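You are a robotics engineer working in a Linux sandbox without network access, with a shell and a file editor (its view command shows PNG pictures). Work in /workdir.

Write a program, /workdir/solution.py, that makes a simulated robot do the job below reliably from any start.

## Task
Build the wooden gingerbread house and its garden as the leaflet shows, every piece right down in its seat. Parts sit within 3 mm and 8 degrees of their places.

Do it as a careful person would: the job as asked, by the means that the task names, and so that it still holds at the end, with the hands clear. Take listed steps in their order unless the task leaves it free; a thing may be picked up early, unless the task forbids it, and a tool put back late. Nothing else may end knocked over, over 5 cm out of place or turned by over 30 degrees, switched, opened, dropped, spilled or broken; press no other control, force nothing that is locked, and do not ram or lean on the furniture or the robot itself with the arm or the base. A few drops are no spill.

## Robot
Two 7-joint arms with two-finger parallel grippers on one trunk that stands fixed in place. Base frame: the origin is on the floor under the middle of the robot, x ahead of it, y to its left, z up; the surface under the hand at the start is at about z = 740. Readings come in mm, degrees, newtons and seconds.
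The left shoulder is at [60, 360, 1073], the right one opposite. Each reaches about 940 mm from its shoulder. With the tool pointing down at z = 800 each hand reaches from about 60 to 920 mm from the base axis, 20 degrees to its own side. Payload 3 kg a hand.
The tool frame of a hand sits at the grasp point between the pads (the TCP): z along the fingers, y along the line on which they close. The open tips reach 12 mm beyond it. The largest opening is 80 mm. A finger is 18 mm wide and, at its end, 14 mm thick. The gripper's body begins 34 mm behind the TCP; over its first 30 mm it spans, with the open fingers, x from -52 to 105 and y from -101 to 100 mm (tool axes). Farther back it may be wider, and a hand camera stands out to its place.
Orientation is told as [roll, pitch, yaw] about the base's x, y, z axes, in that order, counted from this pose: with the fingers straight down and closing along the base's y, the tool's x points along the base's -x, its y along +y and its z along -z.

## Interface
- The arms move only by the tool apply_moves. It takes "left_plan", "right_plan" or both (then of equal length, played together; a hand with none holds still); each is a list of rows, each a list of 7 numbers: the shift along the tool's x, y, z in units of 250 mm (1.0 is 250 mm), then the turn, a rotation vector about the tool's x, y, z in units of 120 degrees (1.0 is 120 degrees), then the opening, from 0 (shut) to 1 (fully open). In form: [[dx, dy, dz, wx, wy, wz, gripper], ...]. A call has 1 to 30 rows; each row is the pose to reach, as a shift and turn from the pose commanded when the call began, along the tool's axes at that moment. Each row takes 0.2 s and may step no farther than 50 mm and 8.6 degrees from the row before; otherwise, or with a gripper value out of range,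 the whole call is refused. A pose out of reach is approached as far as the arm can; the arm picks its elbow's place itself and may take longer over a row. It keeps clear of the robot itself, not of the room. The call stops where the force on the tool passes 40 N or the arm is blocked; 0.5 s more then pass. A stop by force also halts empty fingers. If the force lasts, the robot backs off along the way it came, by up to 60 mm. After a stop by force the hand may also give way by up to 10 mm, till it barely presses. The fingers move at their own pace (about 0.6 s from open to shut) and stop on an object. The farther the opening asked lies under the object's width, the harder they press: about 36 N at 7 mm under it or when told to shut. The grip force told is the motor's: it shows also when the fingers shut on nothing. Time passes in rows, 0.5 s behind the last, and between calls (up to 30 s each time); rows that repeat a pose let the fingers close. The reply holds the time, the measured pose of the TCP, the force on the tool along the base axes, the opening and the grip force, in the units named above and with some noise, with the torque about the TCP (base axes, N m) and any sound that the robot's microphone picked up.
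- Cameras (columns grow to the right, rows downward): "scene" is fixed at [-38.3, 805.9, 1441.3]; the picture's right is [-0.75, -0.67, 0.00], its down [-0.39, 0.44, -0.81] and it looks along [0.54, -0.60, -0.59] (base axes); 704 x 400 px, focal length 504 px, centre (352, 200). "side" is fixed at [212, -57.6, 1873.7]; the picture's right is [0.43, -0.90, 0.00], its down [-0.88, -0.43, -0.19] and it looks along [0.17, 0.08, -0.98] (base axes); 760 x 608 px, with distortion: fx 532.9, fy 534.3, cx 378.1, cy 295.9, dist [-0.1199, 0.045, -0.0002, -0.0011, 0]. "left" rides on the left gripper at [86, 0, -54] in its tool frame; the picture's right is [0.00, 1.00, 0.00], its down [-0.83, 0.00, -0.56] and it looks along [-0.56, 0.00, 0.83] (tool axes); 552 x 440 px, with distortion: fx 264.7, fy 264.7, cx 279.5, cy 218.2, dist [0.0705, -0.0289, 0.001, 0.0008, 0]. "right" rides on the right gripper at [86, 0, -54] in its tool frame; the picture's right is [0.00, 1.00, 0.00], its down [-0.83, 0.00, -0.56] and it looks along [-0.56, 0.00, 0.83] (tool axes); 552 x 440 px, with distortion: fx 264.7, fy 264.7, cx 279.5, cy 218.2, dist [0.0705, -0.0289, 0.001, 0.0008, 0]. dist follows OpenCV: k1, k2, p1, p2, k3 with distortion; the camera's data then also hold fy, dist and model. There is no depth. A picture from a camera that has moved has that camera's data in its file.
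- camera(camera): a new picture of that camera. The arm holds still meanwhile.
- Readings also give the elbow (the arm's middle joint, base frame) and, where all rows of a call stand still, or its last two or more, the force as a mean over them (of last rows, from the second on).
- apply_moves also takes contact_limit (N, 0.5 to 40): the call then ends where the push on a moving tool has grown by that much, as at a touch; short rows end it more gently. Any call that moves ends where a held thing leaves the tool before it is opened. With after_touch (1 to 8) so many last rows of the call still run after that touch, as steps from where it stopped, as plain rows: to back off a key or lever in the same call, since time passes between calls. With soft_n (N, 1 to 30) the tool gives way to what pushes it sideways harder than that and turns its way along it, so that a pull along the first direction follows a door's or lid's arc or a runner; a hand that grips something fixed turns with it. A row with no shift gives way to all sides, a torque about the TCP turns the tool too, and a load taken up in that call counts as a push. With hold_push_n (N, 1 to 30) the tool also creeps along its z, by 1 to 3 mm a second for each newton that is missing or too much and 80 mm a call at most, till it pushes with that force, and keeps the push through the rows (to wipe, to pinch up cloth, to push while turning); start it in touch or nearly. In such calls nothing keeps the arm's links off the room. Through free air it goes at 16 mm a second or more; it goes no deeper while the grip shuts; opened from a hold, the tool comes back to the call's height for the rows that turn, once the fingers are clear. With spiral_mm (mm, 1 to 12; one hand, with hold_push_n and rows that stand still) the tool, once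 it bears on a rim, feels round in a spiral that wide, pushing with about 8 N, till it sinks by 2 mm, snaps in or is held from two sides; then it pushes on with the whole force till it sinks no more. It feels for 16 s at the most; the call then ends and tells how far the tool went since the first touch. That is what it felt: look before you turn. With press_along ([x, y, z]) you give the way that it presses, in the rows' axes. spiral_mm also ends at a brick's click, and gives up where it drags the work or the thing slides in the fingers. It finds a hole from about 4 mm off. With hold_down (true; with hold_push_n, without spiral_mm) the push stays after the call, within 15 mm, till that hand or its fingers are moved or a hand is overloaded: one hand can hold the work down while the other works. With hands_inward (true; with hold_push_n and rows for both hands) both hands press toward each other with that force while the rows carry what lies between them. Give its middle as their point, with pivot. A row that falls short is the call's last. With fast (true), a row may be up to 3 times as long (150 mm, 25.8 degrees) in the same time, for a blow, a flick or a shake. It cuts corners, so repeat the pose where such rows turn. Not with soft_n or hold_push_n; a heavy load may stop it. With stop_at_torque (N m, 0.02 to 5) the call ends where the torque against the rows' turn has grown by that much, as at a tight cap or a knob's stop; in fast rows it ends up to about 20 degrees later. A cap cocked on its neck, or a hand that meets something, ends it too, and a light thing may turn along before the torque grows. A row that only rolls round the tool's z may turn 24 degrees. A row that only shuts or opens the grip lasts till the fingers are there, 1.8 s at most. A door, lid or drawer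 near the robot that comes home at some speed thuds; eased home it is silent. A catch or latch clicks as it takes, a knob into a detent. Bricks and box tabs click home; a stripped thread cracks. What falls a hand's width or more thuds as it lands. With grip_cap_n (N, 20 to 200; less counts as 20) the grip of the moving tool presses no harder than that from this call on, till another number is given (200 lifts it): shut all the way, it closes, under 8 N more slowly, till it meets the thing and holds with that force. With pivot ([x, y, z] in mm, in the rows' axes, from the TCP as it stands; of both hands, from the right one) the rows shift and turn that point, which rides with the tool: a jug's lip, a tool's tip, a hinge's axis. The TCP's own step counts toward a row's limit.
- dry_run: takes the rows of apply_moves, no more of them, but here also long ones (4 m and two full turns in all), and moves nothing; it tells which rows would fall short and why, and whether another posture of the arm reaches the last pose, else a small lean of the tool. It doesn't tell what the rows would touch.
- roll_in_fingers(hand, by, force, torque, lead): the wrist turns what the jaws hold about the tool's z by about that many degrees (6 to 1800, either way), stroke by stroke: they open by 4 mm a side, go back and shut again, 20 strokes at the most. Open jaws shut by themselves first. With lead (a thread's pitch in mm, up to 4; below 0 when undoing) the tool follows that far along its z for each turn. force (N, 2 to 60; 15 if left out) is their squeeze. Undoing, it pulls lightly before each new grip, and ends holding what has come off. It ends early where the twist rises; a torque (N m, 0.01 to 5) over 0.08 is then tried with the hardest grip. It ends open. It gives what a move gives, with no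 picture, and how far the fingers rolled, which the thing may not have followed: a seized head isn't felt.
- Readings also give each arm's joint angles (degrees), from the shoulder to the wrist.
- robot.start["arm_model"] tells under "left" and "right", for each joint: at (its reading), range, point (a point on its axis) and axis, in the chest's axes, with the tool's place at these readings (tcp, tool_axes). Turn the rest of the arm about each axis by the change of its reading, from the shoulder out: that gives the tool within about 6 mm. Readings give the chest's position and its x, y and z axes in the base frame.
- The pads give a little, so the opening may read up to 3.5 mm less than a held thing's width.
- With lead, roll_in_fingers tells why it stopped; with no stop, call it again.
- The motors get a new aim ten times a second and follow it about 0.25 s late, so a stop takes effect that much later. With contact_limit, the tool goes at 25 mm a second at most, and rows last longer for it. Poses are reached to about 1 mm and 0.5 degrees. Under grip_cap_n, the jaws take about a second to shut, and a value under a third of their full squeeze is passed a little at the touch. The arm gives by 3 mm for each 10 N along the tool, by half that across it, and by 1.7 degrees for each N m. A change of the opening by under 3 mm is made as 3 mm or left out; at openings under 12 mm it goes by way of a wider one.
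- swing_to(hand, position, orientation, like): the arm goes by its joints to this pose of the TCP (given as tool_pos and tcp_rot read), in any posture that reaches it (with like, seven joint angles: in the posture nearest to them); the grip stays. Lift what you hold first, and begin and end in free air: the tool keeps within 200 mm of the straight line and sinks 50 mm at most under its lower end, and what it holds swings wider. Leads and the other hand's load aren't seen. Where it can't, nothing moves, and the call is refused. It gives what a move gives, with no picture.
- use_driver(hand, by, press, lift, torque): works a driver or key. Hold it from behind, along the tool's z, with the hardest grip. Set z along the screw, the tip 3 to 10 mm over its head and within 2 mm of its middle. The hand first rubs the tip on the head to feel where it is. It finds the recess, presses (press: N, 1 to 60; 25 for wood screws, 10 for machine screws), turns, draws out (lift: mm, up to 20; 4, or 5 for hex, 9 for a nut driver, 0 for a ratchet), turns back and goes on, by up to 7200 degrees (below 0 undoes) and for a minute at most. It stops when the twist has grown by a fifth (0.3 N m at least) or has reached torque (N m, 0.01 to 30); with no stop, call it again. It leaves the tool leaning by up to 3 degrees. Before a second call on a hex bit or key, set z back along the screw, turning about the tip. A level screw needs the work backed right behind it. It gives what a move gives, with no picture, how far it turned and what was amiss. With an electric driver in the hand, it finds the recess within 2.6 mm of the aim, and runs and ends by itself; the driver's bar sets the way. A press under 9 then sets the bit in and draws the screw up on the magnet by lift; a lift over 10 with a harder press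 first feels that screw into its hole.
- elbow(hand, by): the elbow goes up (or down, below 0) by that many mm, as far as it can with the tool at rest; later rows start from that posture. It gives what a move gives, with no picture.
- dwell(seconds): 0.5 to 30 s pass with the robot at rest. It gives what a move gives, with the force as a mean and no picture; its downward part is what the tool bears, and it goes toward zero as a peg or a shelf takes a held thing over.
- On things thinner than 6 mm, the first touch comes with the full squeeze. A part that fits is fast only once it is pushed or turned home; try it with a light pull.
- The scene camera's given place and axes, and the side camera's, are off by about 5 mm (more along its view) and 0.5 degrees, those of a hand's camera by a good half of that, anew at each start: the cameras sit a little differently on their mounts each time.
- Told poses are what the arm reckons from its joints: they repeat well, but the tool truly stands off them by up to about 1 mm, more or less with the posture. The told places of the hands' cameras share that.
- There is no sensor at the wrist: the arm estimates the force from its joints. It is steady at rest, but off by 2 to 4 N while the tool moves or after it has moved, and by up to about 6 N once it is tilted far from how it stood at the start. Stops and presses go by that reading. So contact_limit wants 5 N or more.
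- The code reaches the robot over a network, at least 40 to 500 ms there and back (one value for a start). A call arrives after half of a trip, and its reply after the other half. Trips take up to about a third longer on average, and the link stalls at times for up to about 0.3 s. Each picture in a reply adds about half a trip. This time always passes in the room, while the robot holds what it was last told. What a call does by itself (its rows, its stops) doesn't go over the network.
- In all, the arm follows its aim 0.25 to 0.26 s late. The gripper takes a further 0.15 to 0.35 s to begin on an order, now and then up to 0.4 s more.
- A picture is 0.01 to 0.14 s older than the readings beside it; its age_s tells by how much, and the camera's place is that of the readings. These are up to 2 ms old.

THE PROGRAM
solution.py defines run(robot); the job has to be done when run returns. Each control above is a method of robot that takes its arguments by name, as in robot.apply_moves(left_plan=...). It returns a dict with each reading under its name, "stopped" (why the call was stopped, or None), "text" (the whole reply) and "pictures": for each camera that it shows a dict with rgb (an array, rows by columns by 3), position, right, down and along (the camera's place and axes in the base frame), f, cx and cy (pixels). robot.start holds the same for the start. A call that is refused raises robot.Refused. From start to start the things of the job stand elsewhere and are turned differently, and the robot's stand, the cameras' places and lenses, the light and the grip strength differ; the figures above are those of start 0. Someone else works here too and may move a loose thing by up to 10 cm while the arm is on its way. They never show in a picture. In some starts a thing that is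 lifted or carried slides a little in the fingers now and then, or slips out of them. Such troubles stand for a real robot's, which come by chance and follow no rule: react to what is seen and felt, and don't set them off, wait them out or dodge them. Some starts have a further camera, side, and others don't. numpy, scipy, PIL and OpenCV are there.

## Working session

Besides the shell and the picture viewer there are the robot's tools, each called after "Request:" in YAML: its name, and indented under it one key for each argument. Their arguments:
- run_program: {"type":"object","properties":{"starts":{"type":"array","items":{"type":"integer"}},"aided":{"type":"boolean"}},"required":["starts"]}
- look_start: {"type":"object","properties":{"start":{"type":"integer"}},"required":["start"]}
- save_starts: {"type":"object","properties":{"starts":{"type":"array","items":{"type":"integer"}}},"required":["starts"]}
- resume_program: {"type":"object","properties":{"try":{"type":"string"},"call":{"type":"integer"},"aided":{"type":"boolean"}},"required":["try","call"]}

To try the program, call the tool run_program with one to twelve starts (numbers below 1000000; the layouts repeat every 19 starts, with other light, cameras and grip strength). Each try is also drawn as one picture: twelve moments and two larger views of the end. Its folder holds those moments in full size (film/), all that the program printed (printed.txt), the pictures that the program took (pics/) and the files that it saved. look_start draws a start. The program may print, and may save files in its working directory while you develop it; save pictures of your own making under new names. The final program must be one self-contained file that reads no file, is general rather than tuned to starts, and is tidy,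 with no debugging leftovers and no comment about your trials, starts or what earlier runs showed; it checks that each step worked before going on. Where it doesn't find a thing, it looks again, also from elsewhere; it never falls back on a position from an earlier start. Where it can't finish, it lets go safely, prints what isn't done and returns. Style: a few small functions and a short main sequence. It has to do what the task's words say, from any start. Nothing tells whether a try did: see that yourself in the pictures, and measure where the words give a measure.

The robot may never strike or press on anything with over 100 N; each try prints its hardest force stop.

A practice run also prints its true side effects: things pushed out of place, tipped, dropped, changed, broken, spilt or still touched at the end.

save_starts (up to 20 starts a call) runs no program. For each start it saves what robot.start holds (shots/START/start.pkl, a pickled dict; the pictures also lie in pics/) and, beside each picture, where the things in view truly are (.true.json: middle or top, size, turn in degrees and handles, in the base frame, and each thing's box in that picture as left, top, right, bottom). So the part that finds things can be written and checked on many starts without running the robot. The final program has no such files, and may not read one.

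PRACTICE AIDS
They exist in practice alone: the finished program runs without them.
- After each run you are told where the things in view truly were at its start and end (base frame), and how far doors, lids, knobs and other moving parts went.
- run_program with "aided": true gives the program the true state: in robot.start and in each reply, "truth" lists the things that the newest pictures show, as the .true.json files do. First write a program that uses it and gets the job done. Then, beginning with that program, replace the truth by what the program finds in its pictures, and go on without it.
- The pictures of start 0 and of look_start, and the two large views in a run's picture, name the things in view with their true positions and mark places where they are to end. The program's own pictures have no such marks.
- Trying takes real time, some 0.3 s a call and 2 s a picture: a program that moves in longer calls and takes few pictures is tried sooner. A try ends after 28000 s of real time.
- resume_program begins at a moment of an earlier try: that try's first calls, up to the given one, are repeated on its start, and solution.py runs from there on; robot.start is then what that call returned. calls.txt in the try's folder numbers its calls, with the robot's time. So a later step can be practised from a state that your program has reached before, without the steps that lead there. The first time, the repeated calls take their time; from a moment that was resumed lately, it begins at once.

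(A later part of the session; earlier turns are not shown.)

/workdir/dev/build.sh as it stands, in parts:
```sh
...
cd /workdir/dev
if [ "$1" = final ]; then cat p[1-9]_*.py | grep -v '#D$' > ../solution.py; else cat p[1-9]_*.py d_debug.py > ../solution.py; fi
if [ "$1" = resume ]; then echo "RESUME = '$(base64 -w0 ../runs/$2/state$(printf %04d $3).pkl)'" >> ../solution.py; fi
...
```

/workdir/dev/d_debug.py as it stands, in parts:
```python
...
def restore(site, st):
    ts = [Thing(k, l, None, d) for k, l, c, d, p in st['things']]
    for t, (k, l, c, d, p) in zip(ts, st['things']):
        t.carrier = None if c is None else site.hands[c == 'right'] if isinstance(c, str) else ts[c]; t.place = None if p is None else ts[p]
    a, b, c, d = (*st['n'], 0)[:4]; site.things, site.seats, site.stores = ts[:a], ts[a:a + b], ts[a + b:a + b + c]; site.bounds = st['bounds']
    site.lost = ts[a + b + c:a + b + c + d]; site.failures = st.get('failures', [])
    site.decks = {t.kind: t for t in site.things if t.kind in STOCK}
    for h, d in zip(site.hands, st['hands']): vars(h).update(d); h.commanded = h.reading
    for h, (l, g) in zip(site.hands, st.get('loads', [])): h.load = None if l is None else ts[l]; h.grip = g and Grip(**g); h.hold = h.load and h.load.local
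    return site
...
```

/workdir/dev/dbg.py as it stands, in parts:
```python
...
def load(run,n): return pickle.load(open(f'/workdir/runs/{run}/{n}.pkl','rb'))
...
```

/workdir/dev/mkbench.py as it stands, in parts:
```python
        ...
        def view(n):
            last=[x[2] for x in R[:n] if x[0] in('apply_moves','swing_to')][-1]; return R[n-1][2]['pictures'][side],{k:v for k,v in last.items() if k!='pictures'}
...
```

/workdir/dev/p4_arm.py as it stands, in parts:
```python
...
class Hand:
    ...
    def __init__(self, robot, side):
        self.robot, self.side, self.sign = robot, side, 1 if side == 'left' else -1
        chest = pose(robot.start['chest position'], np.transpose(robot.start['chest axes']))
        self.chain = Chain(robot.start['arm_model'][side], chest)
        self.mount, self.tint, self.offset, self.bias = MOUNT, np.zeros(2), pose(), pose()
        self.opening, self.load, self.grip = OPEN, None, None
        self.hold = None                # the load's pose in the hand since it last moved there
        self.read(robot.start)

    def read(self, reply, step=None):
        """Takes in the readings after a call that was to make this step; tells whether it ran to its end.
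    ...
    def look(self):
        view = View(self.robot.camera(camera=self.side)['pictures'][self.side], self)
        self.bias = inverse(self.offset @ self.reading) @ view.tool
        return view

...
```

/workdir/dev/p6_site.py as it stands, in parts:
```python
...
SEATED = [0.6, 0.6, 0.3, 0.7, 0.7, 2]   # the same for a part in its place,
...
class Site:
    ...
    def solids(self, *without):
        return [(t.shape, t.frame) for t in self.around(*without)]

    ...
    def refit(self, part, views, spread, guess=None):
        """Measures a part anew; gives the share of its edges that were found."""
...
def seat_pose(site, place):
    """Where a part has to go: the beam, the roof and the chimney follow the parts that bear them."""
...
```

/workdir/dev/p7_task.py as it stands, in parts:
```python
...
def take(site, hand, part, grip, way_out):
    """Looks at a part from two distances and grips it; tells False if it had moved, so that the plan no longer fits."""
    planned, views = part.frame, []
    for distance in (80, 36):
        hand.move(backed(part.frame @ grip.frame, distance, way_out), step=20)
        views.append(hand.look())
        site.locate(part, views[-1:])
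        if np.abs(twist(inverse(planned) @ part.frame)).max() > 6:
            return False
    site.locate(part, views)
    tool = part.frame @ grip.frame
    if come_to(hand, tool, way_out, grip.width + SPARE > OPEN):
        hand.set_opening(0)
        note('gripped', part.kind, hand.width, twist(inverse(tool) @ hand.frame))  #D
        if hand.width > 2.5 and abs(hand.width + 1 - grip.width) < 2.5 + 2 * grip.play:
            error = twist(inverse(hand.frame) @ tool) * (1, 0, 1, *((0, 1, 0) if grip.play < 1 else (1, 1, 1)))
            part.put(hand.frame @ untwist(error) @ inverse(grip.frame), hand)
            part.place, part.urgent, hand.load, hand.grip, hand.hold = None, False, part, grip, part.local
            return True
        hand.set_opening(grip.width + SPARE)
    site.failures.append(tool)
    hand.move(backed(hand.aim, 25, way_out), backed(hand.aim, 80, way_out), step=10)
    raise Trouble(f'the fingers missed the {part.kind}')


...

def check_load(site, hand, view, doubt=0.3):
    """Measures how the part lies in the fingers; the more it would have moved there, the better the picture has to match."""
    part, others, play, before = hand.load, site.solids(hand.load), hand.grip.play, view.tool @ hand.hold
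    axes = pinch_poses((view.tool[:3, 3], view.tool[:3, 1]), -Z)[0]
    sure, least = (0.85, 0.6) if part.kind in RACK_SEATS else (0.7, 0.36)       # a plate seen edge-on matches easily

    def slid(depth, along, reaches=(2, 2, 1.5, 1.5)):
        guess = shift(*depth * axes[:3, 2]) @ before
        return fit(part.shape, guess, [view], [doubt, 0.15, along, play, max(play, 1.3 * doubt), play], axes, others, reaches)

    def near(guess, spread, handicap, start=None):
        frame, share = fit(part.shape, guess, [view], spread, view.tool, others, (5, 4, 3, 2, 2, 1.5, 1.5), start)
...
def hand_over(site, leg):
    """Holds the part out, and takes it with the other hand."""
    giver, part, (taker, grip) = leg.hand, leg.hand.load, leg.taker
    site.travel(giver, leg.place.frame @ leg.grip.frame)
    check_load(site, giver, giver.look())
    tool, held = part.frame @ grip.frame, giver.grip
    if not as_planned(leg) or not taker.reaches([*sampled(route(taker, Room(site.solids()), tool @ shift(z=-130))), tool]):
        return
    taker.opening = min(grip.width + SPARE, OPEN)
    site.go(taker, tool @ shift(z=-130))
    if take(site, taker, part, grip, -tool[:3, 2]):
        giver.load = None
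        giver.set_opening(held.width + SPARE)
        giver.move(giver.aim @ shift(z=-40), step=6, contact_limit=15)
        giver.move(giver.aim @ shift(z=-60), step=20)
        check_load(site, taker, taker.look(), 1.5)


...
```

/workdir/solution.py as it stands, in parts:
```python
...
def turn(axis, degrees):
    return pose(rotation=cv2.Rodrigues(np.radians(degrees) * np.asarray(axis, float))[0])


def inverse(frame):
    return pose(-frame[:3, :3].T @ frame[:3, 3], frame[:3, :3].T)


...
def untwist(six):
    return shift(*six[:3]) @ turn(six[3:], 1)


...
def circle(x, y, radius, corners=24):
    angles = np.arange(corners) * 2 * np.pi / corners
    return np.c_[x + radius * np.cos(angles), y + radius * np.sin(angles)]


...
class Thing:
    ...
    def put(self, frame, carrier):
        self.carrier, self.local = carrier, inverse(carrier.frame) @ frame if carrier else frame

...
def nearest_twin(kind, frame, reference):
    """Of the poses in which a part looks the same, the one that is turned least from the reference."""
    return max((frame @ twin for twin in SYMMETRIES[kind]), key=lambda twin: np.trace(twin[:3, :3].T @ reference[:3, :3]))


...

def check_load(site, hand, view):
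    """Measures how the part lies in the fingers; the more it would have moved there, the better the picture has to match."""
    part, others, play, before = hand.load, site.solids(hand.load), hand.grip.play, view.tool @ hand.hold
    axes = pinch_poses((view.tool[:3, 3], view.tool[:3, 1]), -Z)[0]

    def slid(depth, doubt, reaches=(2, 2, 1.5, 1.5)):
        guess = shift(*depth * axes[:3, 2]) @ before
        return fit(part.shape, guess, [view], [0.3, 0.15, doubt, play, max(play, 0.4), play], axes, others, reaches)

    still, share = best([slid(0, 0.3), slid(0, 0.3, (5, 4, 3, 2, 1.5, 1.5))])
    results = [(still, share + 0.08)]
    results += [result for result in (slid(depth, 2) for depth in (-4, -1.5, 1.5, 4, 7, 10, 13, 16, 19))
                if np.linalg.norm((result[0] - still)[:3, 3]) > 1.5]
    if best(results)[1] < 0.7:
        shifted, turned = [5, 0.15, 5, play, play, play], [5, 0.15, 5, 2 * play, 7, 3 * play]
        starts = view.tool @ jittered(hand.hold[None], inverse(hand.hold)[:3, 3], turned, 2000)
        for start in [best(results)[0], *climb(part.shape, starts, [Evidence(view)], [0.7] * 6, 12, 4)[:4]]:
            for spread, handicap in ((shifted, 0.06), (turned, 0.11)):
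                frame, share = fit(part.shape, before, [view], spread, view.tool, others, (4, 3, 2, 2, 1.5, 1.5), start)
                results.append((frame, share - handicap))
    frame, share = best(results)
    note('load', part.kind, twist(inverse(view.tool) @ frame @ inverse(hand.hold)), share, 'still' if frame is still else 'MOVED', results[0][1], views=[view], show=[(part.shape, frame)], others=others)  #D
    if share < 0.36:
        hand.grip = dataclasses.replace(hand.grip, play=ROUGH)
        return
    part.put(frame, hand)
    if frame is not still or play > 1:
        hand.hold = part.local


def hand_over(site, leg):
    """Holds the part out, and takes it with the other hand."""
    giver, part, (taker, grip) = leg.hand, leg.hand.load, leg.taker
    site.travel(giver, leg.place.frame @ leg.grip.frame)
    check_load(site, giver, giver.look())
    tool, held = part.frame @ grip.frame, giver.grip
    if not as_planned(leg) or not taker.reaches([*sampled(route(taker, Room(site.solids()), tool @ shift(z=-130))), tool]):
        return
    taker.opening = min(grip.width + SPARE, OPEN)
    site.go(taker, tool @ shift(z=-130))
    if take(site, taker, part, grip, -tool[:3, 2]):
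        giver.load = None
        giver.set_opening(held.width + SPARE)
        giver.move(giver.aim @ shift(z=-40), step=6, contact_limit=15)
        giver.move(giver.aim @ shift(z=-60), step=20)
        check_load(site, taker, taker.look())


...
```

```bash
cd /workdir/dev; cat p6_site.py
```

```text
# ---------------------------------------------------------------- keeping track of the table

SURVEY = [(510, 60, 0, 22), (660, 130, -20, 25), (630, 420, 0, 30), (430, 280, 0, 30), (500, 520, 0, 22)]   # x, y, yaw, pitch
AROUND = [(300, -80, 30), (260, -130, 25), (280, -40, 5), (280, 60, 30), (250, 30, 40), (250, 0, 10)]   # distance, yaw, pitch
DEPTHS = {'post': 12, 'wall': 70, 'gable': 70, 'beam': 8, 'roof': 9.5, 'chimney': 11, 'lollipop': 12, 'gumdrop': 12, 'fence': 12}
STAND_INS = {'lollipop': 'chimney', 'chimney': 'lollipop'}      # parts with the same peg
MARGINS = (2.5, 0, -3)                  # kept round the palm's rough model: as a rule, and where nothing else will do
LEVEL = [3, 3, 0.5, 0.1, 0.1, 3]        # how far a thing that rests on a level top may be off: shifts and turns
SEATED = [0.6, 0.6, 0.3, 0.7, 0.7, 2]   # the same for a part in its place,
RAISED = [0.5, 0.5, 2.5, 1, 1, 2]       # for one that may not be right down,
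LEANING = [1.5, 1.5, 1.5, 2, 2, 2]      # for one that leans on something,
FREE = [4, 4, 4, 8, 8, 8]               # and for one that has only just been found


class Site:
    """The two hands and all that is known to be on the table."""

    def __init__(self, robot):
        self.hands = [Hand(robot, side) for side in ('left', 'right')]
        self.things, self.decks, self.bounds = [], {}, None
        self.seats, self.stores = [], []        # the places where parts belong, and those where they can stand meanwhile
        self.lost, self.failures = [], []       # parts to be looked for, and poses of the tool that did not work
        self.margin = MARGINS[0]

    def around(self, *without):
        """The things, less these and what they carry."""
        return [t for t in self.things if t not in without and t.carrier not in without]

    def solids(self, *without):
        return [(t.shape, t.frame) for t in self.around(*without)]

    def part_in(self, place):
        return next((t for t in self.things if t.place is place), None)

    def is_empty(self, place):
        return all(np.linalg.norm((t.frame - place.frame)[:3, 3]) > 5 for t in self.things if t.kind in SEATS)

    def other(self, hand):
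        return self.hands[hand is self.hands[0]]

    def by_nearness(self, point):
        return sorted(self.hands, key=lambda hand: -hand.sign * point[1])

    def level_at(self, points):
        """The height of the table or the deck under each point."""
        levels = np.full(len(points), TABLE_Z)
        for deck in self.decks.values():
            levels[over(deck, points)] = TABLE_Z + DECK
        return levels

    # ------------------------------------------------------------ getting about

    def go(self, hand, end):
        room, load = Room(self.solids(hand) + self.other(hand).bodies), hand.load and (hand.load.shape, hand.load.local)
        if not hand.move(*route(hand, room, end, load)) and (hand.stopped or not hand.move(*route(hand, room, end, load))):
            raise Trouble(f'the {hand.side} hand was stopped on its way')

    def park(self, hand):
        end = shift(400, 540 * hand.sign, 1080) @ DOWN
        if np.linalg.norm(hand.frame[:3, 3] - end[:3, 3]) > 20:
            self.go(hand, end)
            hand.relax()

    def travel(self, hand, end, beyond=None):
        """Brings the hand to a pose, with the other one out of the way; checks that the arm has room to go on beyond."""
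        self.park(self.other(hand))
        try:
            self.go(hand, end)
            if beyond is not None and Room(self.solids(hand)).clearance(WRIST, hand.chain.wrist(beyond, hand.joints)) < 0:
                self.park(hand)
                raise Trouble(f'the {hand.side} forearm has no room')
        except Trouble as trouble:
            self.failures += [beyond] * 2 * (beyond is not None and not isinstance(trouble, Slip))
            raise

    def look_from(self, hand, tools):
        """Takes a picture from each of these poses that the hand can take up freely."""
        room, views = Room(self.solids()), []
        for tool, joints, margin in zip(tools, *hand.chain.solve(np.array(tools))):
            bodies = (PALM, tool), (fingers(OPEN), tool), (WRIST, hand.chain.wrist(tool, joints))
            if margin > 5 and min(room.clearance(*body, 40) for body in bodies) >= 30:
                hand.opening = OPEN
                self.travel(hand, tool)
                views.append(hand.look())
        return views

    def overview(self, hand, offset=(0, 0)):
        return self.look_from(hand, [viewpoint((x + offset[0], y * hand.sign + offset[1], TABLE_Z), 400, yaw * hand.sign, pitch)
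                                     for x, y, yaw, pitch in SURVEY])

    def circle_views(self, hand, point, scale=1.0):
        return self.look_from(hand, [viewpoint(point, scale * distance, yaw * hand.sign, pitch) for distance, yaw, pitch in AROUND])

    # ------------------------------------------------------------ finding things

    def search(self, kind, shape, views, without=(), near=None, reach=140, tumbled=False, hints=()):
        """The likeliest pose in which the views show such a thing, or None."""
        others, count = self.solids(*without), int(2500 / len(views) ** 0.5)
        evidence = [Evidence(view, others) for view in views]

        def possible(frames, level=None):
            middles = frames[:, :3, :3] @ shape.middle + frames[:, :3, 3]
            keep = ((middles[:, :2] > self.bounds[0] - 10) & (middles[:, :2] < self.bounds[1] + 10)).all(1)
            keep &= kind in FIXTURES or level is None or self.level_at(middles) == level
            keep &= near is None or np.linalg.norm((middles - near)[:, :2], axis=1) < reach
            return list(frames[keep & (kind != 'leaflet' or frames[:, 0, 1] > 0.8)])

        def judged(frame, spread):
            frame, share = fit(shape, frame, views, spread, others=others)
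            likely = kind in FIXTURES or share > 0.45 and self.could_lie(shape, frame, without)
            return frame, likely * share * likeness(shape, frame[None], evidence, 200)[0] * (0.93 if spread is FREE else 1), spread

        frames = [frame for level in (TABLE_Z, TABLE_Z + DECK)[:1 if kind in FIXTURES else 2] for rest in RESTS[kind]
                  for shown in evidence for frame in possible(resting_guesses(shape, shift(z=level) @ rest, shown, count), level)]
        frames = climb(shape, np.array(frames), evidence, [2 + shape.radius / 12] * 2 + [0, 0, 0, 5]) if frames else []
        results = [judged(frame, LEVEL) for frame in frames[:5]] + [judged(frame, FREE) for frame in hints]
        if tumbled:
            frames = [frame for shown in evidence for frame in possible(tumbled_guesses(shape, shown, 8 * count))]
            frames = climb(shape, np.array(frames), evidence, [3 + shape.radius / 15] * 3 + [9] * 3, 90, 14) if frames else []
            results += [judged(frame, FREE) for frame in frames[:6]]
            results += [judged(place.frame, RAISED) for place in self.stores + self.seats if place.kind == kind and self.is_empty(place)]
        if not results:
            return None
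        frame, _, spread = best(results)
        results += [judged(frame @ shift(*shape.middle) @ turn(axis, 180) @ shift(*-shape.middle), spread)
                    for axis in (X, Y, Z) if kind != 'leaflet' and (spread is FREE or abs(frame[2, :3] @ axis) > 0.99)]
        frame, score, _ = best(results)
        note('search', kind, [(apply(f, shape.middle).round(), round(f[2, 2], 2), round(c, 2)) for f, c, _ in sorted(results, key=lambda r: -r[1])[:4]], views=views, show=[(shape, frame)], others=others)  #D
        return frame if score > (0.25 if kind in FIXTURES else 0.35) else None

    def could_lie(self, shape, frame, without):
        """Tells whether a part at this pose touches something without being far inside it."""
        if any(t.shape is shape and np.linalg.norm(t.middle - apply(frame, shape.middle)) < 10 for t in self.around(*without)):
            return False
        sunk = any(place.shape is shape and np.linalg.norm((place.frame - frame)[:3, 3]) < 16 for place in self.stores + self.seats)
        return sunk or -7 < Room(self.solids(*without)).clearance(shape, frame) < 5

    def discover(self, kind, views, **options):
        """Adds a part that the views show and that is not known yet."""
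        frame = self.search(kind, SHAPES[kind], views, **options)
        if frame is not None:
            self.things.append(Thing(kind, frame))
            self.lodge(self.things[-1])
        return frame is not None

    def lodge(self, part):
        """Notes the place that a part is right down in, if there is one."""
        part.place = None
        for place in self.stores + self.seats:
            if place.kind == part.kind and not self.part_in(place) and is_down(part.kind, part.frame, seat_pose(self, place)):
                part.place = place
        part.put(unsunk(part, part.frame), part.place and part.place.carrier)

    def rounds(self, near):
        """Sets of views from round a point, and then from all over the table."""
        views = []
        for hand in self.by_nearness(near):
            views = views + self.circle_views(hand, near * (1, 1, 0) + (TABLE_Z + DECK) * Z)
            yield views
        for offset in ((0, 0), (90, 60), (-70, -60)):
            yield sum((self.overview(hand, offset) for hand in self.hands), [])

    def find(self, kind, near):
        """Looks for a part till it is found, and makes sure of it from close by."""
        for views in filter(None, self.rounds(near)):
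            self.verify(views)
            frame = self.search(kind, SHAPES[kind], views, tumbled=True)
            if frame is not None:
                point = apply(frame, SHAPES[kind].middle)
                close = self.circle_views(self.by_nearness(point)[0], point, 0.6 + SHAPES[kind].radius / 300)
                self.follow_decks(close)
                if self.discover(kind, close if len(close) > 2 else close + views, near=point, reach=60, tumbled=True, hints=[frame]):
                    return True
        return False

    def lose(self, part):
        part.put(part.frame, None)
        self.things.remove(part)
        self.lost.append(part)

    def take_stock(self):
        while self.lost and not any(hand.load for hand in self.hands):
            self.find(self.lost[0].kind, self.lost[0].middle)
            self.lost.pop(0)

    # ------------------------------------------------------------ the first look round

    def survey(self):
        """Finds the decks and the leaflet, gauges both cameras on the board, and finds the loose parts."""
        views = {hand: self.overview(hand) for hand in self.hands}
        for hand in self.hands:
            find_pads(hand, views[hand])
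        self.bounds = table_bounds(sum(views.values(), []))
        for kind in FIXTURES:
            self.add_fixture(kind, sum(views.values(), []))
        self.gauge_cameras(views)
        seen = sum(views.values(), [])
        self.follow_decks(seen)
        leaflet = next(t for t in self.things if t.kind == 'leaflet')
        self.refit(leaflet, seen, LEVEL, rested(leaflet.shape, leaflet.frame, TABLE_Z))
        for kind in ('roof', 'beam', 'chimney', 'gumdrop'):
            self.lost += [Thing(kind, self.decks['board'].frame) for _ in SEATS[kind] if not self.discover(kind, seen)]

    def add_fixture(self, kind, views):
        shape = Assembly([(SHAPES[name], seat) for name, seat in [(kind, pose()), *STOCK.get(kind, [])]])
        frame = self.search(kind, shape, views)
        if frame is None:
            frame = self.search(kind, shape, sum((self.overview(hand, (-60, 0)) for hand in self.hands), []))
        if frame is None:
            raise Trouble(f'the {kind} is not to be found')
        thing = Thing(kind, frame)
        self.things.append(thing)
        if kind not in STOCK:
            return
        self.decks[kind] = thing
        for name, seats in {'board': SEATS, 'tray': TRAY_SEATS, 'rack': RACK_SEATS}[kind].items():
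            for seat in seats:
                place = Thing(name, seat, thing, 13 if kind == 'rack' else DEPTHS[name])
                (self.seats if kind == 'board' else self.stores).append(place)
                if name in STAND_INS and (kind, name) != ('board', 'chimney'):
                    self.stores.append(Thing(STAND_INS[name], seat, thing, DEPTHS[STAND_INS[name]]))
                if any(seat is stocked for _, stocked in STOCK[kind]):
                    self.things.append(Thing(name, seat, thing))
                    self.things[-1].place = place

    def gauge_cameras(self, views):
        """Finds where each camera sits on its hand, and shifts each arm's frame so that both agree on the board."""
        board, found = self.decks['board'], {}
        for hand in self.hands[::-1]:
            views[hand] += self.circle_views(hand, board.middle)
            found[hand] = calibrate(hand, views[hand], board.shape, board.local)
            board.local = rested(board.shape, found[hand], TABLE_Z)
        for hand in self.hands:
            hand.offset = shift(*(board.frame - found[hand])[:3, 3])
            for view in views[hand]:
                view.tool = hand.offset @ view.tool
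            note('mount', hand.side, twist(hand.mount @ inverse(MOUNT)), hand.offset[:3, 3], hand.tint)  #D

    # ------------------------------------------------------------ measuring known things

    def follow(self, deck, views, *without):
        """Measures a deck anew, together with the parts in it."""
        whole = Assembly([(deck.shape, pose())] + [(t.shape, t.local) for t in self.around(*without) if t.carrier is deck])
        others, guess = self.solids(deck), rested(deck.shape, deck.frame, TABLE_Z)
        frame, share = fit(whole, guess, views, LEVEL, others=others)
        note('follow', deck.kind, twist(inverse(deck.frame) @ frame), share, views=views, show=[(whole, frame)], others=others)  #D
        if share < 0.6:
            guesses = [guess @ shift(*aside) for aside in circle(0, 0, 6, 6)]
            guesses += [self.search(deck.kind, whole, views, [deck], deck.middle)] if share < 0.45 else []
            refits = [fit(whole, start, views, LEVEL, others=others) for start in guesses if start is not None]
            if best(refits)[1] > share + 0.12:
                frame, share = best(refits)
                note('REFOLLOW', deck.kind, twist(inverse(deck.frame) @ frame), share, views=views, show=[(whole, frame)], others=others)  #D
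        if share < 0.3:
            raise Trouble(f'the {deck.kind} is not where it was')
        deck.local = frame

    def follow_decks(self, views):
        for deck in self.decks.values():
            if sum(view.shows(deck.middle[None], fingers=False)[0] for view in views) > 1:
                with contextlib.suppress(Trouble):
                    self.follow(deck, views)

    def focus(self, place, views):
        """Measures a deck more finely near this place, by the holes round it."""
        deck = place.carrier
        others = [(t.shape, t.frame) for t in self.things if t is not deck]
        deck.local, share = fit(deck.shape.marks_near(place.local[:3, 3], 45), deck.frame, views,
                                [1.5, 1.5, 1, 0.05, 0.05, 0.2], place.frame, others, (3, 3, 2, 1.5, 1.5))

    def refit(self, part, views, spread, guess=None):
        """Measures a part anew; gives the share of its edges that were found."""
        others = self.solids(part) + (part.carrier.bodies if part.carrier in self.hands else [])
        frame, share = fit(part.shape, part.frame if guess is None else guess, views, spread, others=others)
        note('refit', part.kind, twist(inverse(part.frame) @ frame), share, views=views, show=[(part.shape, frame)], others=others)  #D
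        if share > 0.3:
            part.put(unsunk(part, frame), part.carrier)
        return share

    def refit_placed(self, part, views):
        """Measures a part that is down in a place, where it may lean as far as its play allows."""
        seat = nearest_twin(part.kind, seat_pose(self, part.place), part.frame)
        share = self.refit(part, views, SEATED, seat)
        if share < 0.65:
            leaning = [seat @ turn((*axis, 0), 1) for axis in np.r_[circle(0, 0, 1.7, 4), circle(0, 0, 3.4, 8)]]
            guess, better = best(fit(part.shape, guess, views, SEATED, others=self.solids(part)) for guess in leaning)
            if better > share + 0.1:
                return self.refit(part, views, SEATED, guess)
        return share

    def refit_loose(self, part, views):
        part.local = shift(z=max(TABLE_Z - apply(part.frame, part.shape.corners)[:, 2].min(), 0)) @ part.frame
        rest = rested(part.shape, part.frame, self.level_at(part.middle[None])[0])
        resting = np.abs(apply(rest, part.shape.corners) - apply(part.frame, part.shape.corners)).max() < 2.5
        return self.refit(part, views, LEVEL, rest) if resting else self.refit(part, views, LEANING)

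    def locate(self, part, views):
        """Measures a part before it is gripped; notes it as lost if it is gone."""
        if part.carrier in self.hands:
            self.refit(part, views, LEANING)
            return
        if part.place:
            self.follow(part.carrier, views)
        share = self.refit_placed(part, views) if part.place else self.refit_loose(part, views)
        if share < 0.5 and not part.place:
            frame = self.search(part.kind, part.shape, views, [part], part.middle, hints=[part.frame])
            if frame is not None and fit(part.shape, frame, views, LEVEL, others=self.solids(part))[1] > share + 0.1:
                part.local = nearest_twin(part.kind, frame, part.frame)
                share = self.refit_loose(part, views)
        if share < 0.4:
            self.lose(part)
            raise Trouble(f'the {part.kind} is not where it was')

    def verify(self, views):
        """Checks that the parts which these views show well are still where they were; notes the others as lost."""
        self.follow_decks(views)
        for part in [t for t in self.things if t.kind in SEATS and (t.place or t).depth < 20]:
            others = self.solids(part)
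            showing = [view for view in views if np.linalg.norm(view.camera[:3, 3] - part.middle) < 380
                       and len(visible_edges(part.shape, part.frame, view, others)) > 0.4 * len(facing_edges(part.shape, part.frame, view))]
            if len(showing) > 1:
                share = self.refit(part, showing, RAISED) if part.place else self.refit_loose(part, showing)
                if share < 0.3 or part.place and not is_down(part.kind, part.frame, seat_pose(self, part.place)):
                    self.lose(part)


def over(deck, points):
    """Tells which points lie over a deck."""
    return deck.shape.distances(apply(inverse(deck.frame), points) * (1, 1, 0) - 0.5 * Z)[:, 0] < 0


def rested(shape, frame, level):
    """The pose nearest to this one in which the shape rests on a top at that level."""
    rest = shape.resting(-frame[2, :3])
    rotation = frame[:3, :3] @ rest[:3, :3].T
    rest = turn(Z, np.degrees(np.arctan2(rotation[1, 0] - rotation[0, 1], rotation[0, 0] + rotation[1, 1]))) @ rest
    return shift(*(apply(frame, shape.middle) - apply(rest, shape.middle))[:2], level) @ rest


def unsunk(part, frame):
    """This measured pose of a part, raised if it lies a little deeper than the part's place allows."""
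    sunk = part.place.frame[2, 3] - frame[2, 3] if part.place else 0
    return shift(z=sunk * (0 < sunk < 2.4)) @ frame


def is_down(kind, frame, seat):
    """Tells whether a part is right down in a seat; pegs and grooves leave no room to be down and yet off to a side."""
    error = twist(inverse(nearest_twin(kind, seat, frame)) @ frame)
    aside = 1 if kind in ('beam', 'roof') else 0.5
    return np.linalg.norm(error[:3] * (aside, aside, 1)) < 2.4 and np.linalg.norm(error[3:]) < 7


def bearers_of(site, place):
    kind = {'beam': 'gable', 'roof': 'gable', 'chimney': 'beam'}.get(place.kind) if place in site.seats else None
    return [part for part in site.things if part.kind == kind and part.place in site.seats]


def seat_pose(site, place):
    """Where a part has to go: the beam, the roof and the chimney follow the parts that bear them."""
    bearers = bearers_of(site, place)
    if not bearers:
        return place.frame
    top = (120 if bearers[0].kind == 'gable' else 20) * Z
    offsets = [apply(part.frame, top) - apply(part.place.frame, top) for part in bearers]
    middle = shift(*np.mean(offsets, axis=0)[:2])
    if len(bearers) == 1:
        return middle @ place.frame
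    line = bearers[0].place.middle - bearers[1].place.middle
    yaw = np.degrees(np.cross(line, offsets[0] - offsets[1])[2] / (line @ line))
    centre = (bearers[0].place.middle + bearers[1].place.middle) / 2
    return middle @ shift(*centre) @ turn(Z, yaw) @ shift(*-centre) @ place.frame
```

```bash
cd /workdir/dev; python - <<'E'
import re
s=open('p7_task.py').read()
s=s.replace("""            part.put(hand.frame @ untwist(error) @ inverse(grip.frame), hand)
""","""            hand.doubt = 1.5 if part.carrier in site.hands else 0.3
            part.put(hand.frame @ untwist(error) @ inverse(grip.frame), hand)
""")
s=s.replace("def check_load(site, hand, view, doubt=0.3):","def check_load(site, hand, view):")
s=s.replace("""    part, others, play, before = hand.load, site.solids(hand.load), hand.grip.play, view.tool @ hand.hold
""","""    part, others, before = hand.load, site.solids(hand.load), view.tool @ hand.hold
    play, doubt = hand.grip.play, hand.doubt
""")
s=s.replace("check_load(site, taker, taker.look(), 1.5)","check_load(site, taker, taker.look())")
open('p7_task.py','w').write(s)
s=open('p4_arm.py').read()
s=s.replace("""        self.hold = None                # the load's pose in the hand since it last moved there
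""","""        self.hold, self.doubt = None, 0     # the load's pose in the hand since it last moved there, and how far it may be off
""")
open('p4_arm.py','w').write(s)
s=open('p6_site.py').read()
s=s.replace("""            leaning = [seat @ turn((*axis, 0), 1) for axis in np.r_[circle(0, 0, 1.7, 4), circle(0, 0, 3.4, 8)]]
""","""            leaning = [part.frame] + [seat @ turn((*axis, 0), 1) for axis in np.r_[circle(0, 0, 1.7, 4), circle(0, 0, 3.4, 8)]]
""")
s=s.replace("""        seat = nearest_twin(part.kind, seat_pose(self, part.place), part.frame)
        share = self.refit(part, views, SEATED, seat)
        if share < 0.65:
            leaning = [part.frame] + [""","""        known, seat = part.frame, nearest_twin(part.kind, seat_pose(self, part.place), part.frame)
        share = self.refit(part, views, SEATED, seat)
        if share < 0.65:
            leaning = [known] + [""")
open('p6_site.py','w').write(s)
s=open('d_debug.py').read()
s=s.replace("h.hold = h.load and h.load.local","h.hold = h.load and h.load.local; h.doubt = 0.3")
open('d_debug.py','w').write(s)
E
grep -n "known" p6_site.py; ./build.sh; echo "DROP = {'wall': 2, 'gable': 2, 'roof': 2, 'beam': 1}; STOP_AT = 'chimney'" >> ../solution.py; cat br.sh seg.sh
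```

```text
16:    """The two hands and all that is known to be on the table."""
139:        """Adds a part that the views show and that is not known yet."""
239:    # ------------------------------------------------------------ measuring known things
282:        known, seat = part.frame, nearest_twin(part.kind, seat_pose(self, part.place), part.frame)
285:            leaning = [known] + [seat @ turn((*axis, 0), 1) for axis in np.r_[circle(0, 0, 1.7, 4), circle(0, 0, 3.4, 8)]]
2148 ../solution.py
#!/bin/bash
python brief.py "$@" | sed -E 's/( d)+/ d/g' | cut -c1-${W:-240} | grep -v -E "goal: g[0-9.]+ P ok0.(7|8|9)[0-9]*$"
#!/bin/bash
awk -v a=$2 -v b=$3 '{c=substr($2,2)+0; if (c>=a && c<=b) print}' /workdir/runs/$1/log.txt | sed -E 's/array\(//g; s/\]\)/]/g; s/  +/ /g; s/\[ /[/g; s/ \]/]/g; s/\. / /g; s/\.,/,/g; s/^[0-9]+s //; s/ p[0-9]+ / /' | grep -v -E "${4:-zzzz}" | cut -c1-${5:-170}
```

Request:
run_program:
  starts: [7,9,10,11]
  aided: true

```text
start 7: the program ran to its end; ended at 1256 s after 630 calls; force stops 0; side effects: none; picture: runs/020_start7/film.png
truly, at the start (base frame, mm): snowy base board middle [677.0, -24.0, 749.0], turned -92.0 degrees; grooved corner post middle [638.0, -271.0, 787.0], turned -93.0 degrees; grooved corner post middle [635.0, -331.0, 787.0], turned -93.0 degrees; grooved corner post middle [631.0, -391.0, 787.0], turned -93.0 degrees; grooved corner post middle [628.0, -451.0, 787.0], turned -93.0 degrees; window wall middle [595.0, 263.0, 788.0], turned -93.0 degrees; window wall middle [645.0, 261.0, 788.0], turned -93.0 degrees; door gable middle [695.0, 258.0, 809.0], turned -93.0 degrees; door gable middle [745.0, 256.0, 809.0], turned -93.0 degrees; white ridge beam middle [428.0, -231.0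, 753.0], turned 179.0 degrees; roof panel middle [473.0, 228.0, 756.0], turned -103.0 degrees; roof panel middle [553.0, 420.0, 756.0], turned 144.0 degrees; red chimney middle [508.0, -8.0, 763.0], turned -180.0 degrees; wooden lollipop middle [706.0, -316.0, 791.0], turned -93.0 degrees; wooden lollipop middle [700.0, -415.0, 791.0], turned -93.0 degrees; wooden gumdrop middle [856.0, -403.0, 756.0], turned 72.0 degrees
truly, at the end (base frame, mm): snowy base board middle [677.0, -24.0, 749.0], turned -92.0 degrees; grooved corner post middle [759.0, 29.0, 787.0], turned 88.0 degrees; grooved corner post middle [755.0, -82.0, 787.0], turned 178.0 degrees; grooved corner post middle [669.0, 31.0, 787.0], turned 178.0 degrees; grooved corner post middle [665.0, -79.0, 787.0], turned -93.0 degrees; window wall middle [715.0, 30.0, 801.0], turned 178.0 degrees; window wall middle [711.0, -80.0, 801.0], turned 178.0 degrees; door gable middle [757.0, -27.0, 822.0], turned 88.0 degrees; door gable middle [667.0, -24.0, 822.0], turned -92.0 degrees; white ridge beam middle [712.0, -25.0, 883.0], turned 88.0 degrees; roof panel middle [711.0, -75.0, 868.0], turned -92.0 degrees; roof panel middle [714.0, 24.0, 868.0], turned -92.0 degrees; red chimney middle [508.0, -8.0, 763.0], turned -180.0 degrees; wooden lollipop middle [706.0, -316.0, 791.0], turned -93.0 degrees; wooden lollipop middle [700.0, -415.0, 791.0], turned -93.0 degrees; wooden gumdrop middle [856.0, -403.0, 756.0], turned 72.0 degrees
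Trying again: the gable slipped out of the fingers.
Trying again: the gable slipped out of the fingers.
Trying again: the beam slipped out of the fingers.
Trying again: the roof slipped out of the fingers.
Trying again: the roof slipped out of the fingers.
_run(_Spy(robot))
         ~~~~^^^^^^^^^^^^^
  File "solution.py", line 2056, in run
    build(site)
    ~~~~~^^^^^^
  File "solution.py", line 2022, in build
    work_on(site, seat)
    ~~~~~~~^^^^^^^^^^^^
  File "solution.py", line 1976, in work_on
    dump_state(site)  #D
    ~~~~~~~~~~^^^^^^
  File "solution.py", line 2096, in dump_state
    if STOP_AT and site.seats and empty_seats(site)[0].kind == STOP_AT: raise SystemError('practice ends here')
                                                                        ^^^^^^^^^^^^^^^^^^^^^^^^^^^^^^^^^^^^^^^
SystemError: practice ends here

start 9: the program ran to its end; ended at 799 s after 383 calls; force stops 0; side effects: none; picture: runs/020_start9/film.png
truly, at the start (base frame, mm): snowy base board middle [610.0, 69.0, 749.0], turned -92.0 degrees; grooved corner post middle [646.0, -116.0, 787.0], turned -91.0 degrees; grooved corner post middle [645.0, -176.0, 787.0], turned -91.0 degrees; grooved corner post middle [644.0, -236.0, 787.0], turned -91.0 degrees; grooved corner post middle [643.0, -296.0, 787.0], turned -91.0 degrees; window wall middle [624.0, 359.0, 788.0], turned -87.0 degrees; window wall middle [674.0, 362.0, 788.0], turned -87.0 degrees; door gable middle [724.0, 364.0, 809.0], turned -87.0 degrees; door gable middle [774.0, 367.0, 809.0], turned -87.0 degrees; white ridge beam middle [439.0, 129.0, 753.0], turned -148.0 degrees; roof panel middle [506.0, 310.0, 756.0], turned -4.0 degrees; roof panel middle [557.0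, 532.0, 756.0], turned -180.0 degrees; red chimney middle [488.0, -406.0, 763.0], turned -24.0 degrees; wooden lollipop middle [715.0, -157.0, 791.0], turned -91.0 degrees; wooden lollipop middle [714.0, -257.0, 791.0], turned -91.0 degrees; wooden gumdrop middle [771.0, -25.0, 756.0], turned 19.0 degrees
truly, at the end (base frame, mm): snowy base board middle [610.0, 69.0, 749.0], turned -92.0 degrees; grooved corner post middle [691.0, 122.0, 787.0], turned 88.0 degrees; grooved corner post middle [688.0, 12.0, 787.0], turned -2.0 degrees; grooved corner post middle [601.0, 125.0, 787.0], turned 178.0 degrees; grooved corner post middle [598.0, 15.0, 787.0], turned -92.0 degrees; window wall middle [643.0, 13.0, 801.0], turned 178.0 degrees; window wall middle [647.0, 123.0, 801.0], turned -1.0 degrees; door gable middle [793.0, 175.0, 773.0], turned -125.0 degrees; door gable middle [689.0, 68.0, 822.0], turned -92.0 degrees; white ridge beam middle [439.0, 129.0, 753.0], turned -148.0 degrees; roof panel middle [506.0, 310.0, 756.0], turned -4.0 degrees; roof panel middle [557.0, 532.0, 756.0], turned -180.0 degrees; red chimney middle [488.0, -406.0, 763.0], turned -24.0 degrees; wooden lollipop middle [716.0, -157.0, 791.0], turned -91.0 degrees; wooden lollipop middle [714.0, -257.0, 791.0], turned -91.0 degrees; wooden gumdrop middle [507.0, -114.0, 762.0], turned -105.0 degrees
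Trying again: the wall slipped out of the fingers.
Trying again: the gable slipped out of the fingers.
Trying again: the fingers missed the gable.
Trying again: the fingers missed the gable.
Trying again: no grip brings the gable any further.
Trying again: no grip brings the gable any further.
Trying again: no grip brings the gable any further.
Not done. Still to be seated: gable, beam, roof, roof, chimney, lollipop, lollipop, gumdrop, gumdrop, gumdrop, gumdrop, fence, fence.

start 10: the program ran to its end; ended at 623 s after 295 calls; force stops 0; side effects: none; picture: runs/020_start10/film.png
truly, at the start (base frame, mm): snowy base board middle [542.0, 90.0, 749.0], turned 176.0 degrees; grooved corner post middle [548.0, -125.0, 787.0], turned -90.0 degrees; grooved corner post middle [548.0, -185.0, 787.0], turned -90.0 degrees; grooved corner post middle [548.0, -245.0, 787.0], turned -90.0 degrees; grooved corner post middle [548.0, -305.0, 787.0], turned -90.0 degrees; window wall middle [530.0, 385.0, 788.0], turned -126.0 degrees; window wall middle [570.0, 356.0, 788.0], turned -126.0 degrees; door gable middle [611.0, 327.0, 809.0], turned -126.0 degrees; door gable middle [651.0, 297.0, 809.0], turned -126.0 degrees; white ridge beam middle [349.0, 59.0, 753.0], turned 173.0 degrees; roof panel middle [384.0, 295.0, 756.0], turned 55.0 degrees; roof panel middle [423.0, 554.0, 756.0], turned -138.0 degrees; red chimney middle [513.0, -383.0, 751.0], turned -149.0 degrees; wooden lollipop middle [618.0, -165.0, 791.0], turned -90.0 degrees; wooden lollipop middle [618.0, -265.0, 791.0], turned -90.0 degrees; wooden gumdrop middle [340.0, 161.0, 756.0], turned 15.0 degrees
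truly, at the end (base frame, mm): snowy base board middle [542.0, 90.0, 749.0], turned 176.0 degrees; grooved corner post middle [592.0, 6.0, 787.0], turned 176.0 degrees; grooved corner post middle [482.0, 13.0, 787.0], turned 176.0 degrees; grooved corner post middle [598.0, 96.0, 787.0], turned 176.0 degrees; grooved corner post middle [488.0, 103.0, 787.0], turned 86.0 degrees; window wall middle [594.0, 52.0, 801.0], turned -94.0 degrees; window wall middle [525.0, 253.0, 743.0], turned -35.0 degrees; door gable middle [618.0, 326.0, 809.0], turned -127.0 degrees; door gable middle [654.0, 298.0, 809.0], turned -127.0 degrees; white ridge beam middle [349.0, 59.0, 753.0], turned 173.0 degrees; roof panel middle [384.0, 295.0, 756.0], turned 55.0 degrees; roof panel middle [423.0, 554.0, 756.0], turned -138.0 degrees; red chimney middle [513.0, -383.0, 751.0], turned -149.0 degrees; wooden lollipop middle [618.0, -165.0, 791.0], turned -90.0 degrees; wooden lollipop middle [618.0, -265.0, 791.0], turned -90.0 degrees; wooden gumdrop middle [340.0, 161.0, 756.0], turned 15.0 degrees
Trying again: the wall slipped out of the fingers.
Trying again: the fingers missed the wall.
Trying again: the wall is not where it was.
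Trying again: the fingers missed the wall.
Trying again: no grip brings the wall any further.
Not done. Still to be seated: wall, gable, gable, beam, roof, roof, chimney, lollipop, lollipop, gumdrop, gumdrop, gumdrop, gumdrop, fence, fence.

start 11: the program ran to its end; ended at 689 s after 374 calls; force stops 0; side effects: none; picture: runs/020_start11/film.png
truly, at the start (base frame, mm): snowy base board middle [627.0, 135.0, 749.0], turned 175.0 degrees; grooved corner post middle [606.0, -103.0, 787.0], turned -86.0 degrees; grooved corner post middle [610.0, -163.0, 787.0], turned -86.0 degrees; grooved corner post middle [614.0, -223.0, 787.0], turned -86.0 degrees; grooved corner post middle [618.0, -283.0, 787.0], turned -86.0 degrees; window wall middle [569.0, 457.0, 788.0], turned -116.0 degrees; window wall middle [614.0, 435.0, 788.0], turned -116.0 degrees; door gable middle [659.0, 414.0, 809.0], turned -116.0 degrees; door gable middle [704.0, 392.0, 809.0], turned -116.0 degrees; white ridge beam middle [415.0, 189.0, 753.0], turned 133.0 degrees; roof panel middle [431.0, 355.0, 756.0], turned -33.0 degrees; roof panel middle [459.0, 615.0, 756.0], turned -155.0 degrees; red chimney middle [381.0, -140.0, 763.0], turned -57.0 degrees; wooden lollipop middle [679.0, -139.0, 791.0], turned -86.0 degrees; wooden lollipop middle [685.0, -239.0, 791.0], turned -86.0 degrees; wooden gumdrop middle [388.0, -251.0, 756.0], turned 176.0 degrees
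truly, at the end (base frame, mm): snowy base board middle [627.0, 135.0, 749.0], turned 175.0 degrees; grooved corner post middle [674.0, 51.0, 787.0], turned 84.0 degrees; grooved corner post middle [565.0, 61.0, 787.0], turned 85.0 degrees; grooved corner post middle [682.0, 140.0, 787.0], turned -96.0 degrees; grooved corner post middle [573.0, 150.0, 787.0], turned -95.0 degrees; window wall middle [678.0, 96.0, 801.0], turned 85.0 degrees; window wall middle [569.0, 106.0, 801.0], turned 85.0 degrees; door gable middle [619.0, 56.0, 822.0], turned 175.0 degrees; door gable middle [761.0, 318.0, 756.0], turned -113.0 degrees; white ridge beam middle [415.0, 189.0, 753.0], turned 133.0 degrees; roof panel middle [431.0, 355.0, 756.0], turned -33.0 degrees; roof panel middle [459.0, 615.0, 756.0], turned -155.0 degrees; red chimney middle [381.0, -140.0, 763.0], turned -57.0 degrees; wooden lollipop middle [679.0, -139.0, 791.0], turned -86.0 degrees; wooden lollipop middle [685.0, -239.0, 791.0], turned -86.0 degrees; wooden gumdrop middle [388.0, -251.0, 756.0], turned 176.0 degrees
Trying again: the wall slipped out of the fingers.
Trying again: the gable slipped out of the fingers.
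Trying again: the gable slipped out of the fingers.
Trying again: the fingers missed the gable.
Trying again: no grip brings the gable any further.
Not done. Still to be seated: gable, beam, roof, roof, chimney, lollipop, lollipop, gumdrop, gumdrop, gumdrop, gumdrop, fence, fence.
```

```bash
cd /workdir/dev; W=420 ./br.sh 020_start9 020_start10 020_start11; grep -n "PRACTICE\|TROUBLE\|LEG" ../runs/020_start9/log.txt | tail -12 | cut -c1-170
```

```text
== 020_start9
c49 gumdrop r c0.0 w18 hole: g16.8 x F2.54 ok0.79
c185 wall l c6.2 w6 goal: g5.4 [c197 apply_moves the held thing left the tool [-1.7, 0.5, -1.8]] !!c197 the wall slipped out of the fingers S(wall [623,358,788] z1.0 0.8 #88) S(wall [623,358,788] z1.0 0.74 #91)
c271 gable l c0.0 w6 goal: g5.6 [c283 apply_moves the held thing left the tool [-2.1, 1.6, -1.4]] !!c283 the gable slipped out of the fingers S(gable [787,165,778] z0.26 0.68 #129) S(gable [787,165,778] z0.26 0.72 #132)
c301 gable l c23.6 w22 hand: !!c311 the fingers missed the gable
c313 gable l c21.7 w22 spot: g0.0 !!c324 the fingers missed the gable
c326 gable l c0.0 w6 goal: g5.6 P ok0.76 !!c350 no grip brings the gable any further S(gable [792,175,773] z0.23 0.7 #154) S(gable [792,175,772] z0.23 0.74 #157) !!c364 no grip brings the gable any further S(gable [792,175,773] z0.23 0.69 #161) S(gable [792,175,773] z0.23 0.69 #164) !!c379 no grip brings the gable any further
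799s c381 p100 END cpu 265.07 wall 964.87 rss 282
== 020_start10
c178 wall l c6.2 w6 goal: g5.5 [c192 apply_moves the held thing left the tool [1.6, 1.0, 0.7]] !!c192 the wall slipped out of the fingers S(wall [538,305,762] z0.0 1.08 #91) S(wall [538,305,762] z0.0 1.15 #94)
c212 wall l c13.1 w66 R spot: g0.0 !!c223 the fingers missed the wall
c225 wall l c12.8 w63 R spot: S(wall [534,280,743] z-0.0 0.0 #99) !!c229 the wall is not where it was S(wall [534,280,757] z0.28 1.02 #107) S(wall [534,280,757] z0.28 1.11 #110) S(gable [615,323,808] z1.0 0.6 #116) S(gable [615,323,808] z1.0 0.59 #119)
c275 wall l c10.7 w65 R spot: g0.0 !!c287 the fingers missed the wall
c289 wall l c10.6 w61 R spot: S(wall [525,252,742] z0.0 1.26 #124) !!c292 no grip brings the wall any further
622s c294 p85 END cpu 214.14 wall 776.18 rss 289
== 020_start11
c150 wall l c6.2 w6 goal: g5.3 [c162 apply_moves the held thing left the tool [1.1, -0.2, 0.2]] !!c162 the wall slipped out of the fingers S(wall [717,306,790] z0.16 0.34 #78) S(wall [718,308,780] z-0.0 0.87 #86) S(wall [717,308,780] z0.01 0.94 #89)
c185 wall l c11.3 w6 hand: g5.3 g5.3
c216 wall r c0.3 w6 goal: P ok0.82
c259 gable l c0.0 w6 goal: g5.3 [c271 apply_moves the held thing left the tool [1.4, -0.4, -1.1]] !!c271 the gable slipped out of the fingers S(gable [660,414,808] z1.0 0.85 #127) S(gable [660,415,808] z1.0 0.85 #130)
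c294 gable l c0.0 w6 goal: g5.3 [c306 apply_moves the held thing left the tool [1.2, -0.4, -1.1]] !!c306 the gable slipped out of the fingers S(gable [752,332,754] z-0.18 1.04 #142) S(gable [752,332,754] z-0.18 1.08 #145)
c353 gable l c16.1 w22 hand: g0.0 !!c364 the fingers missed the gable
c366 gable l c20.1 w22 hand: S(gable [760,317,743] z0.0 0.4 #162) !!c369 no grip brings the gable any further
689s c371 p99 END cpu 224.6 wall 892.64 rss 273
141:467s c246 p64 LEG wall left 5.8 6 0.25 [26.  0. 81.  0. 35.  0.] goal 
157:503s c271 p69 LEG gable left 0.0 6 0.25 [  0.   0. 108.   0.  -0.   0.] goal 
165:520s c282 p71 PRACTICE DROP gable 6 [714.4, 162.9, 970.2] 
167:524s c283 p71 TROUBLE the gable slipped out of the fingers 
179:562s c301 p79 LEG gable left 23.6 22 2 [ 71.72   9.16  77.17 -89.99  17.92   9.51] hand 
183:589s c311 p81 TROUBLE the fingers missed the gable 
184:592s c313 p81 LEG gable left 21.7 22 2 [-62.67  12.99  80.02 -78.17  20.3  -45.86] spot 
189:626s c324 p83 TROUBLE the fingers missed the gable 
190:628s c326 p83 LEG gable left 0.0 6 0.25 [  0.   0. 108.   0.  -0.   0.] goal 
206:664s c350 p88 TROUBLE no grip brings the gable any further 
214:714s c364 p94 TROUBLE no grip brings the gable any further 
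222:770s c379 p100 TROUBLE no grip brings the gable any further 
```

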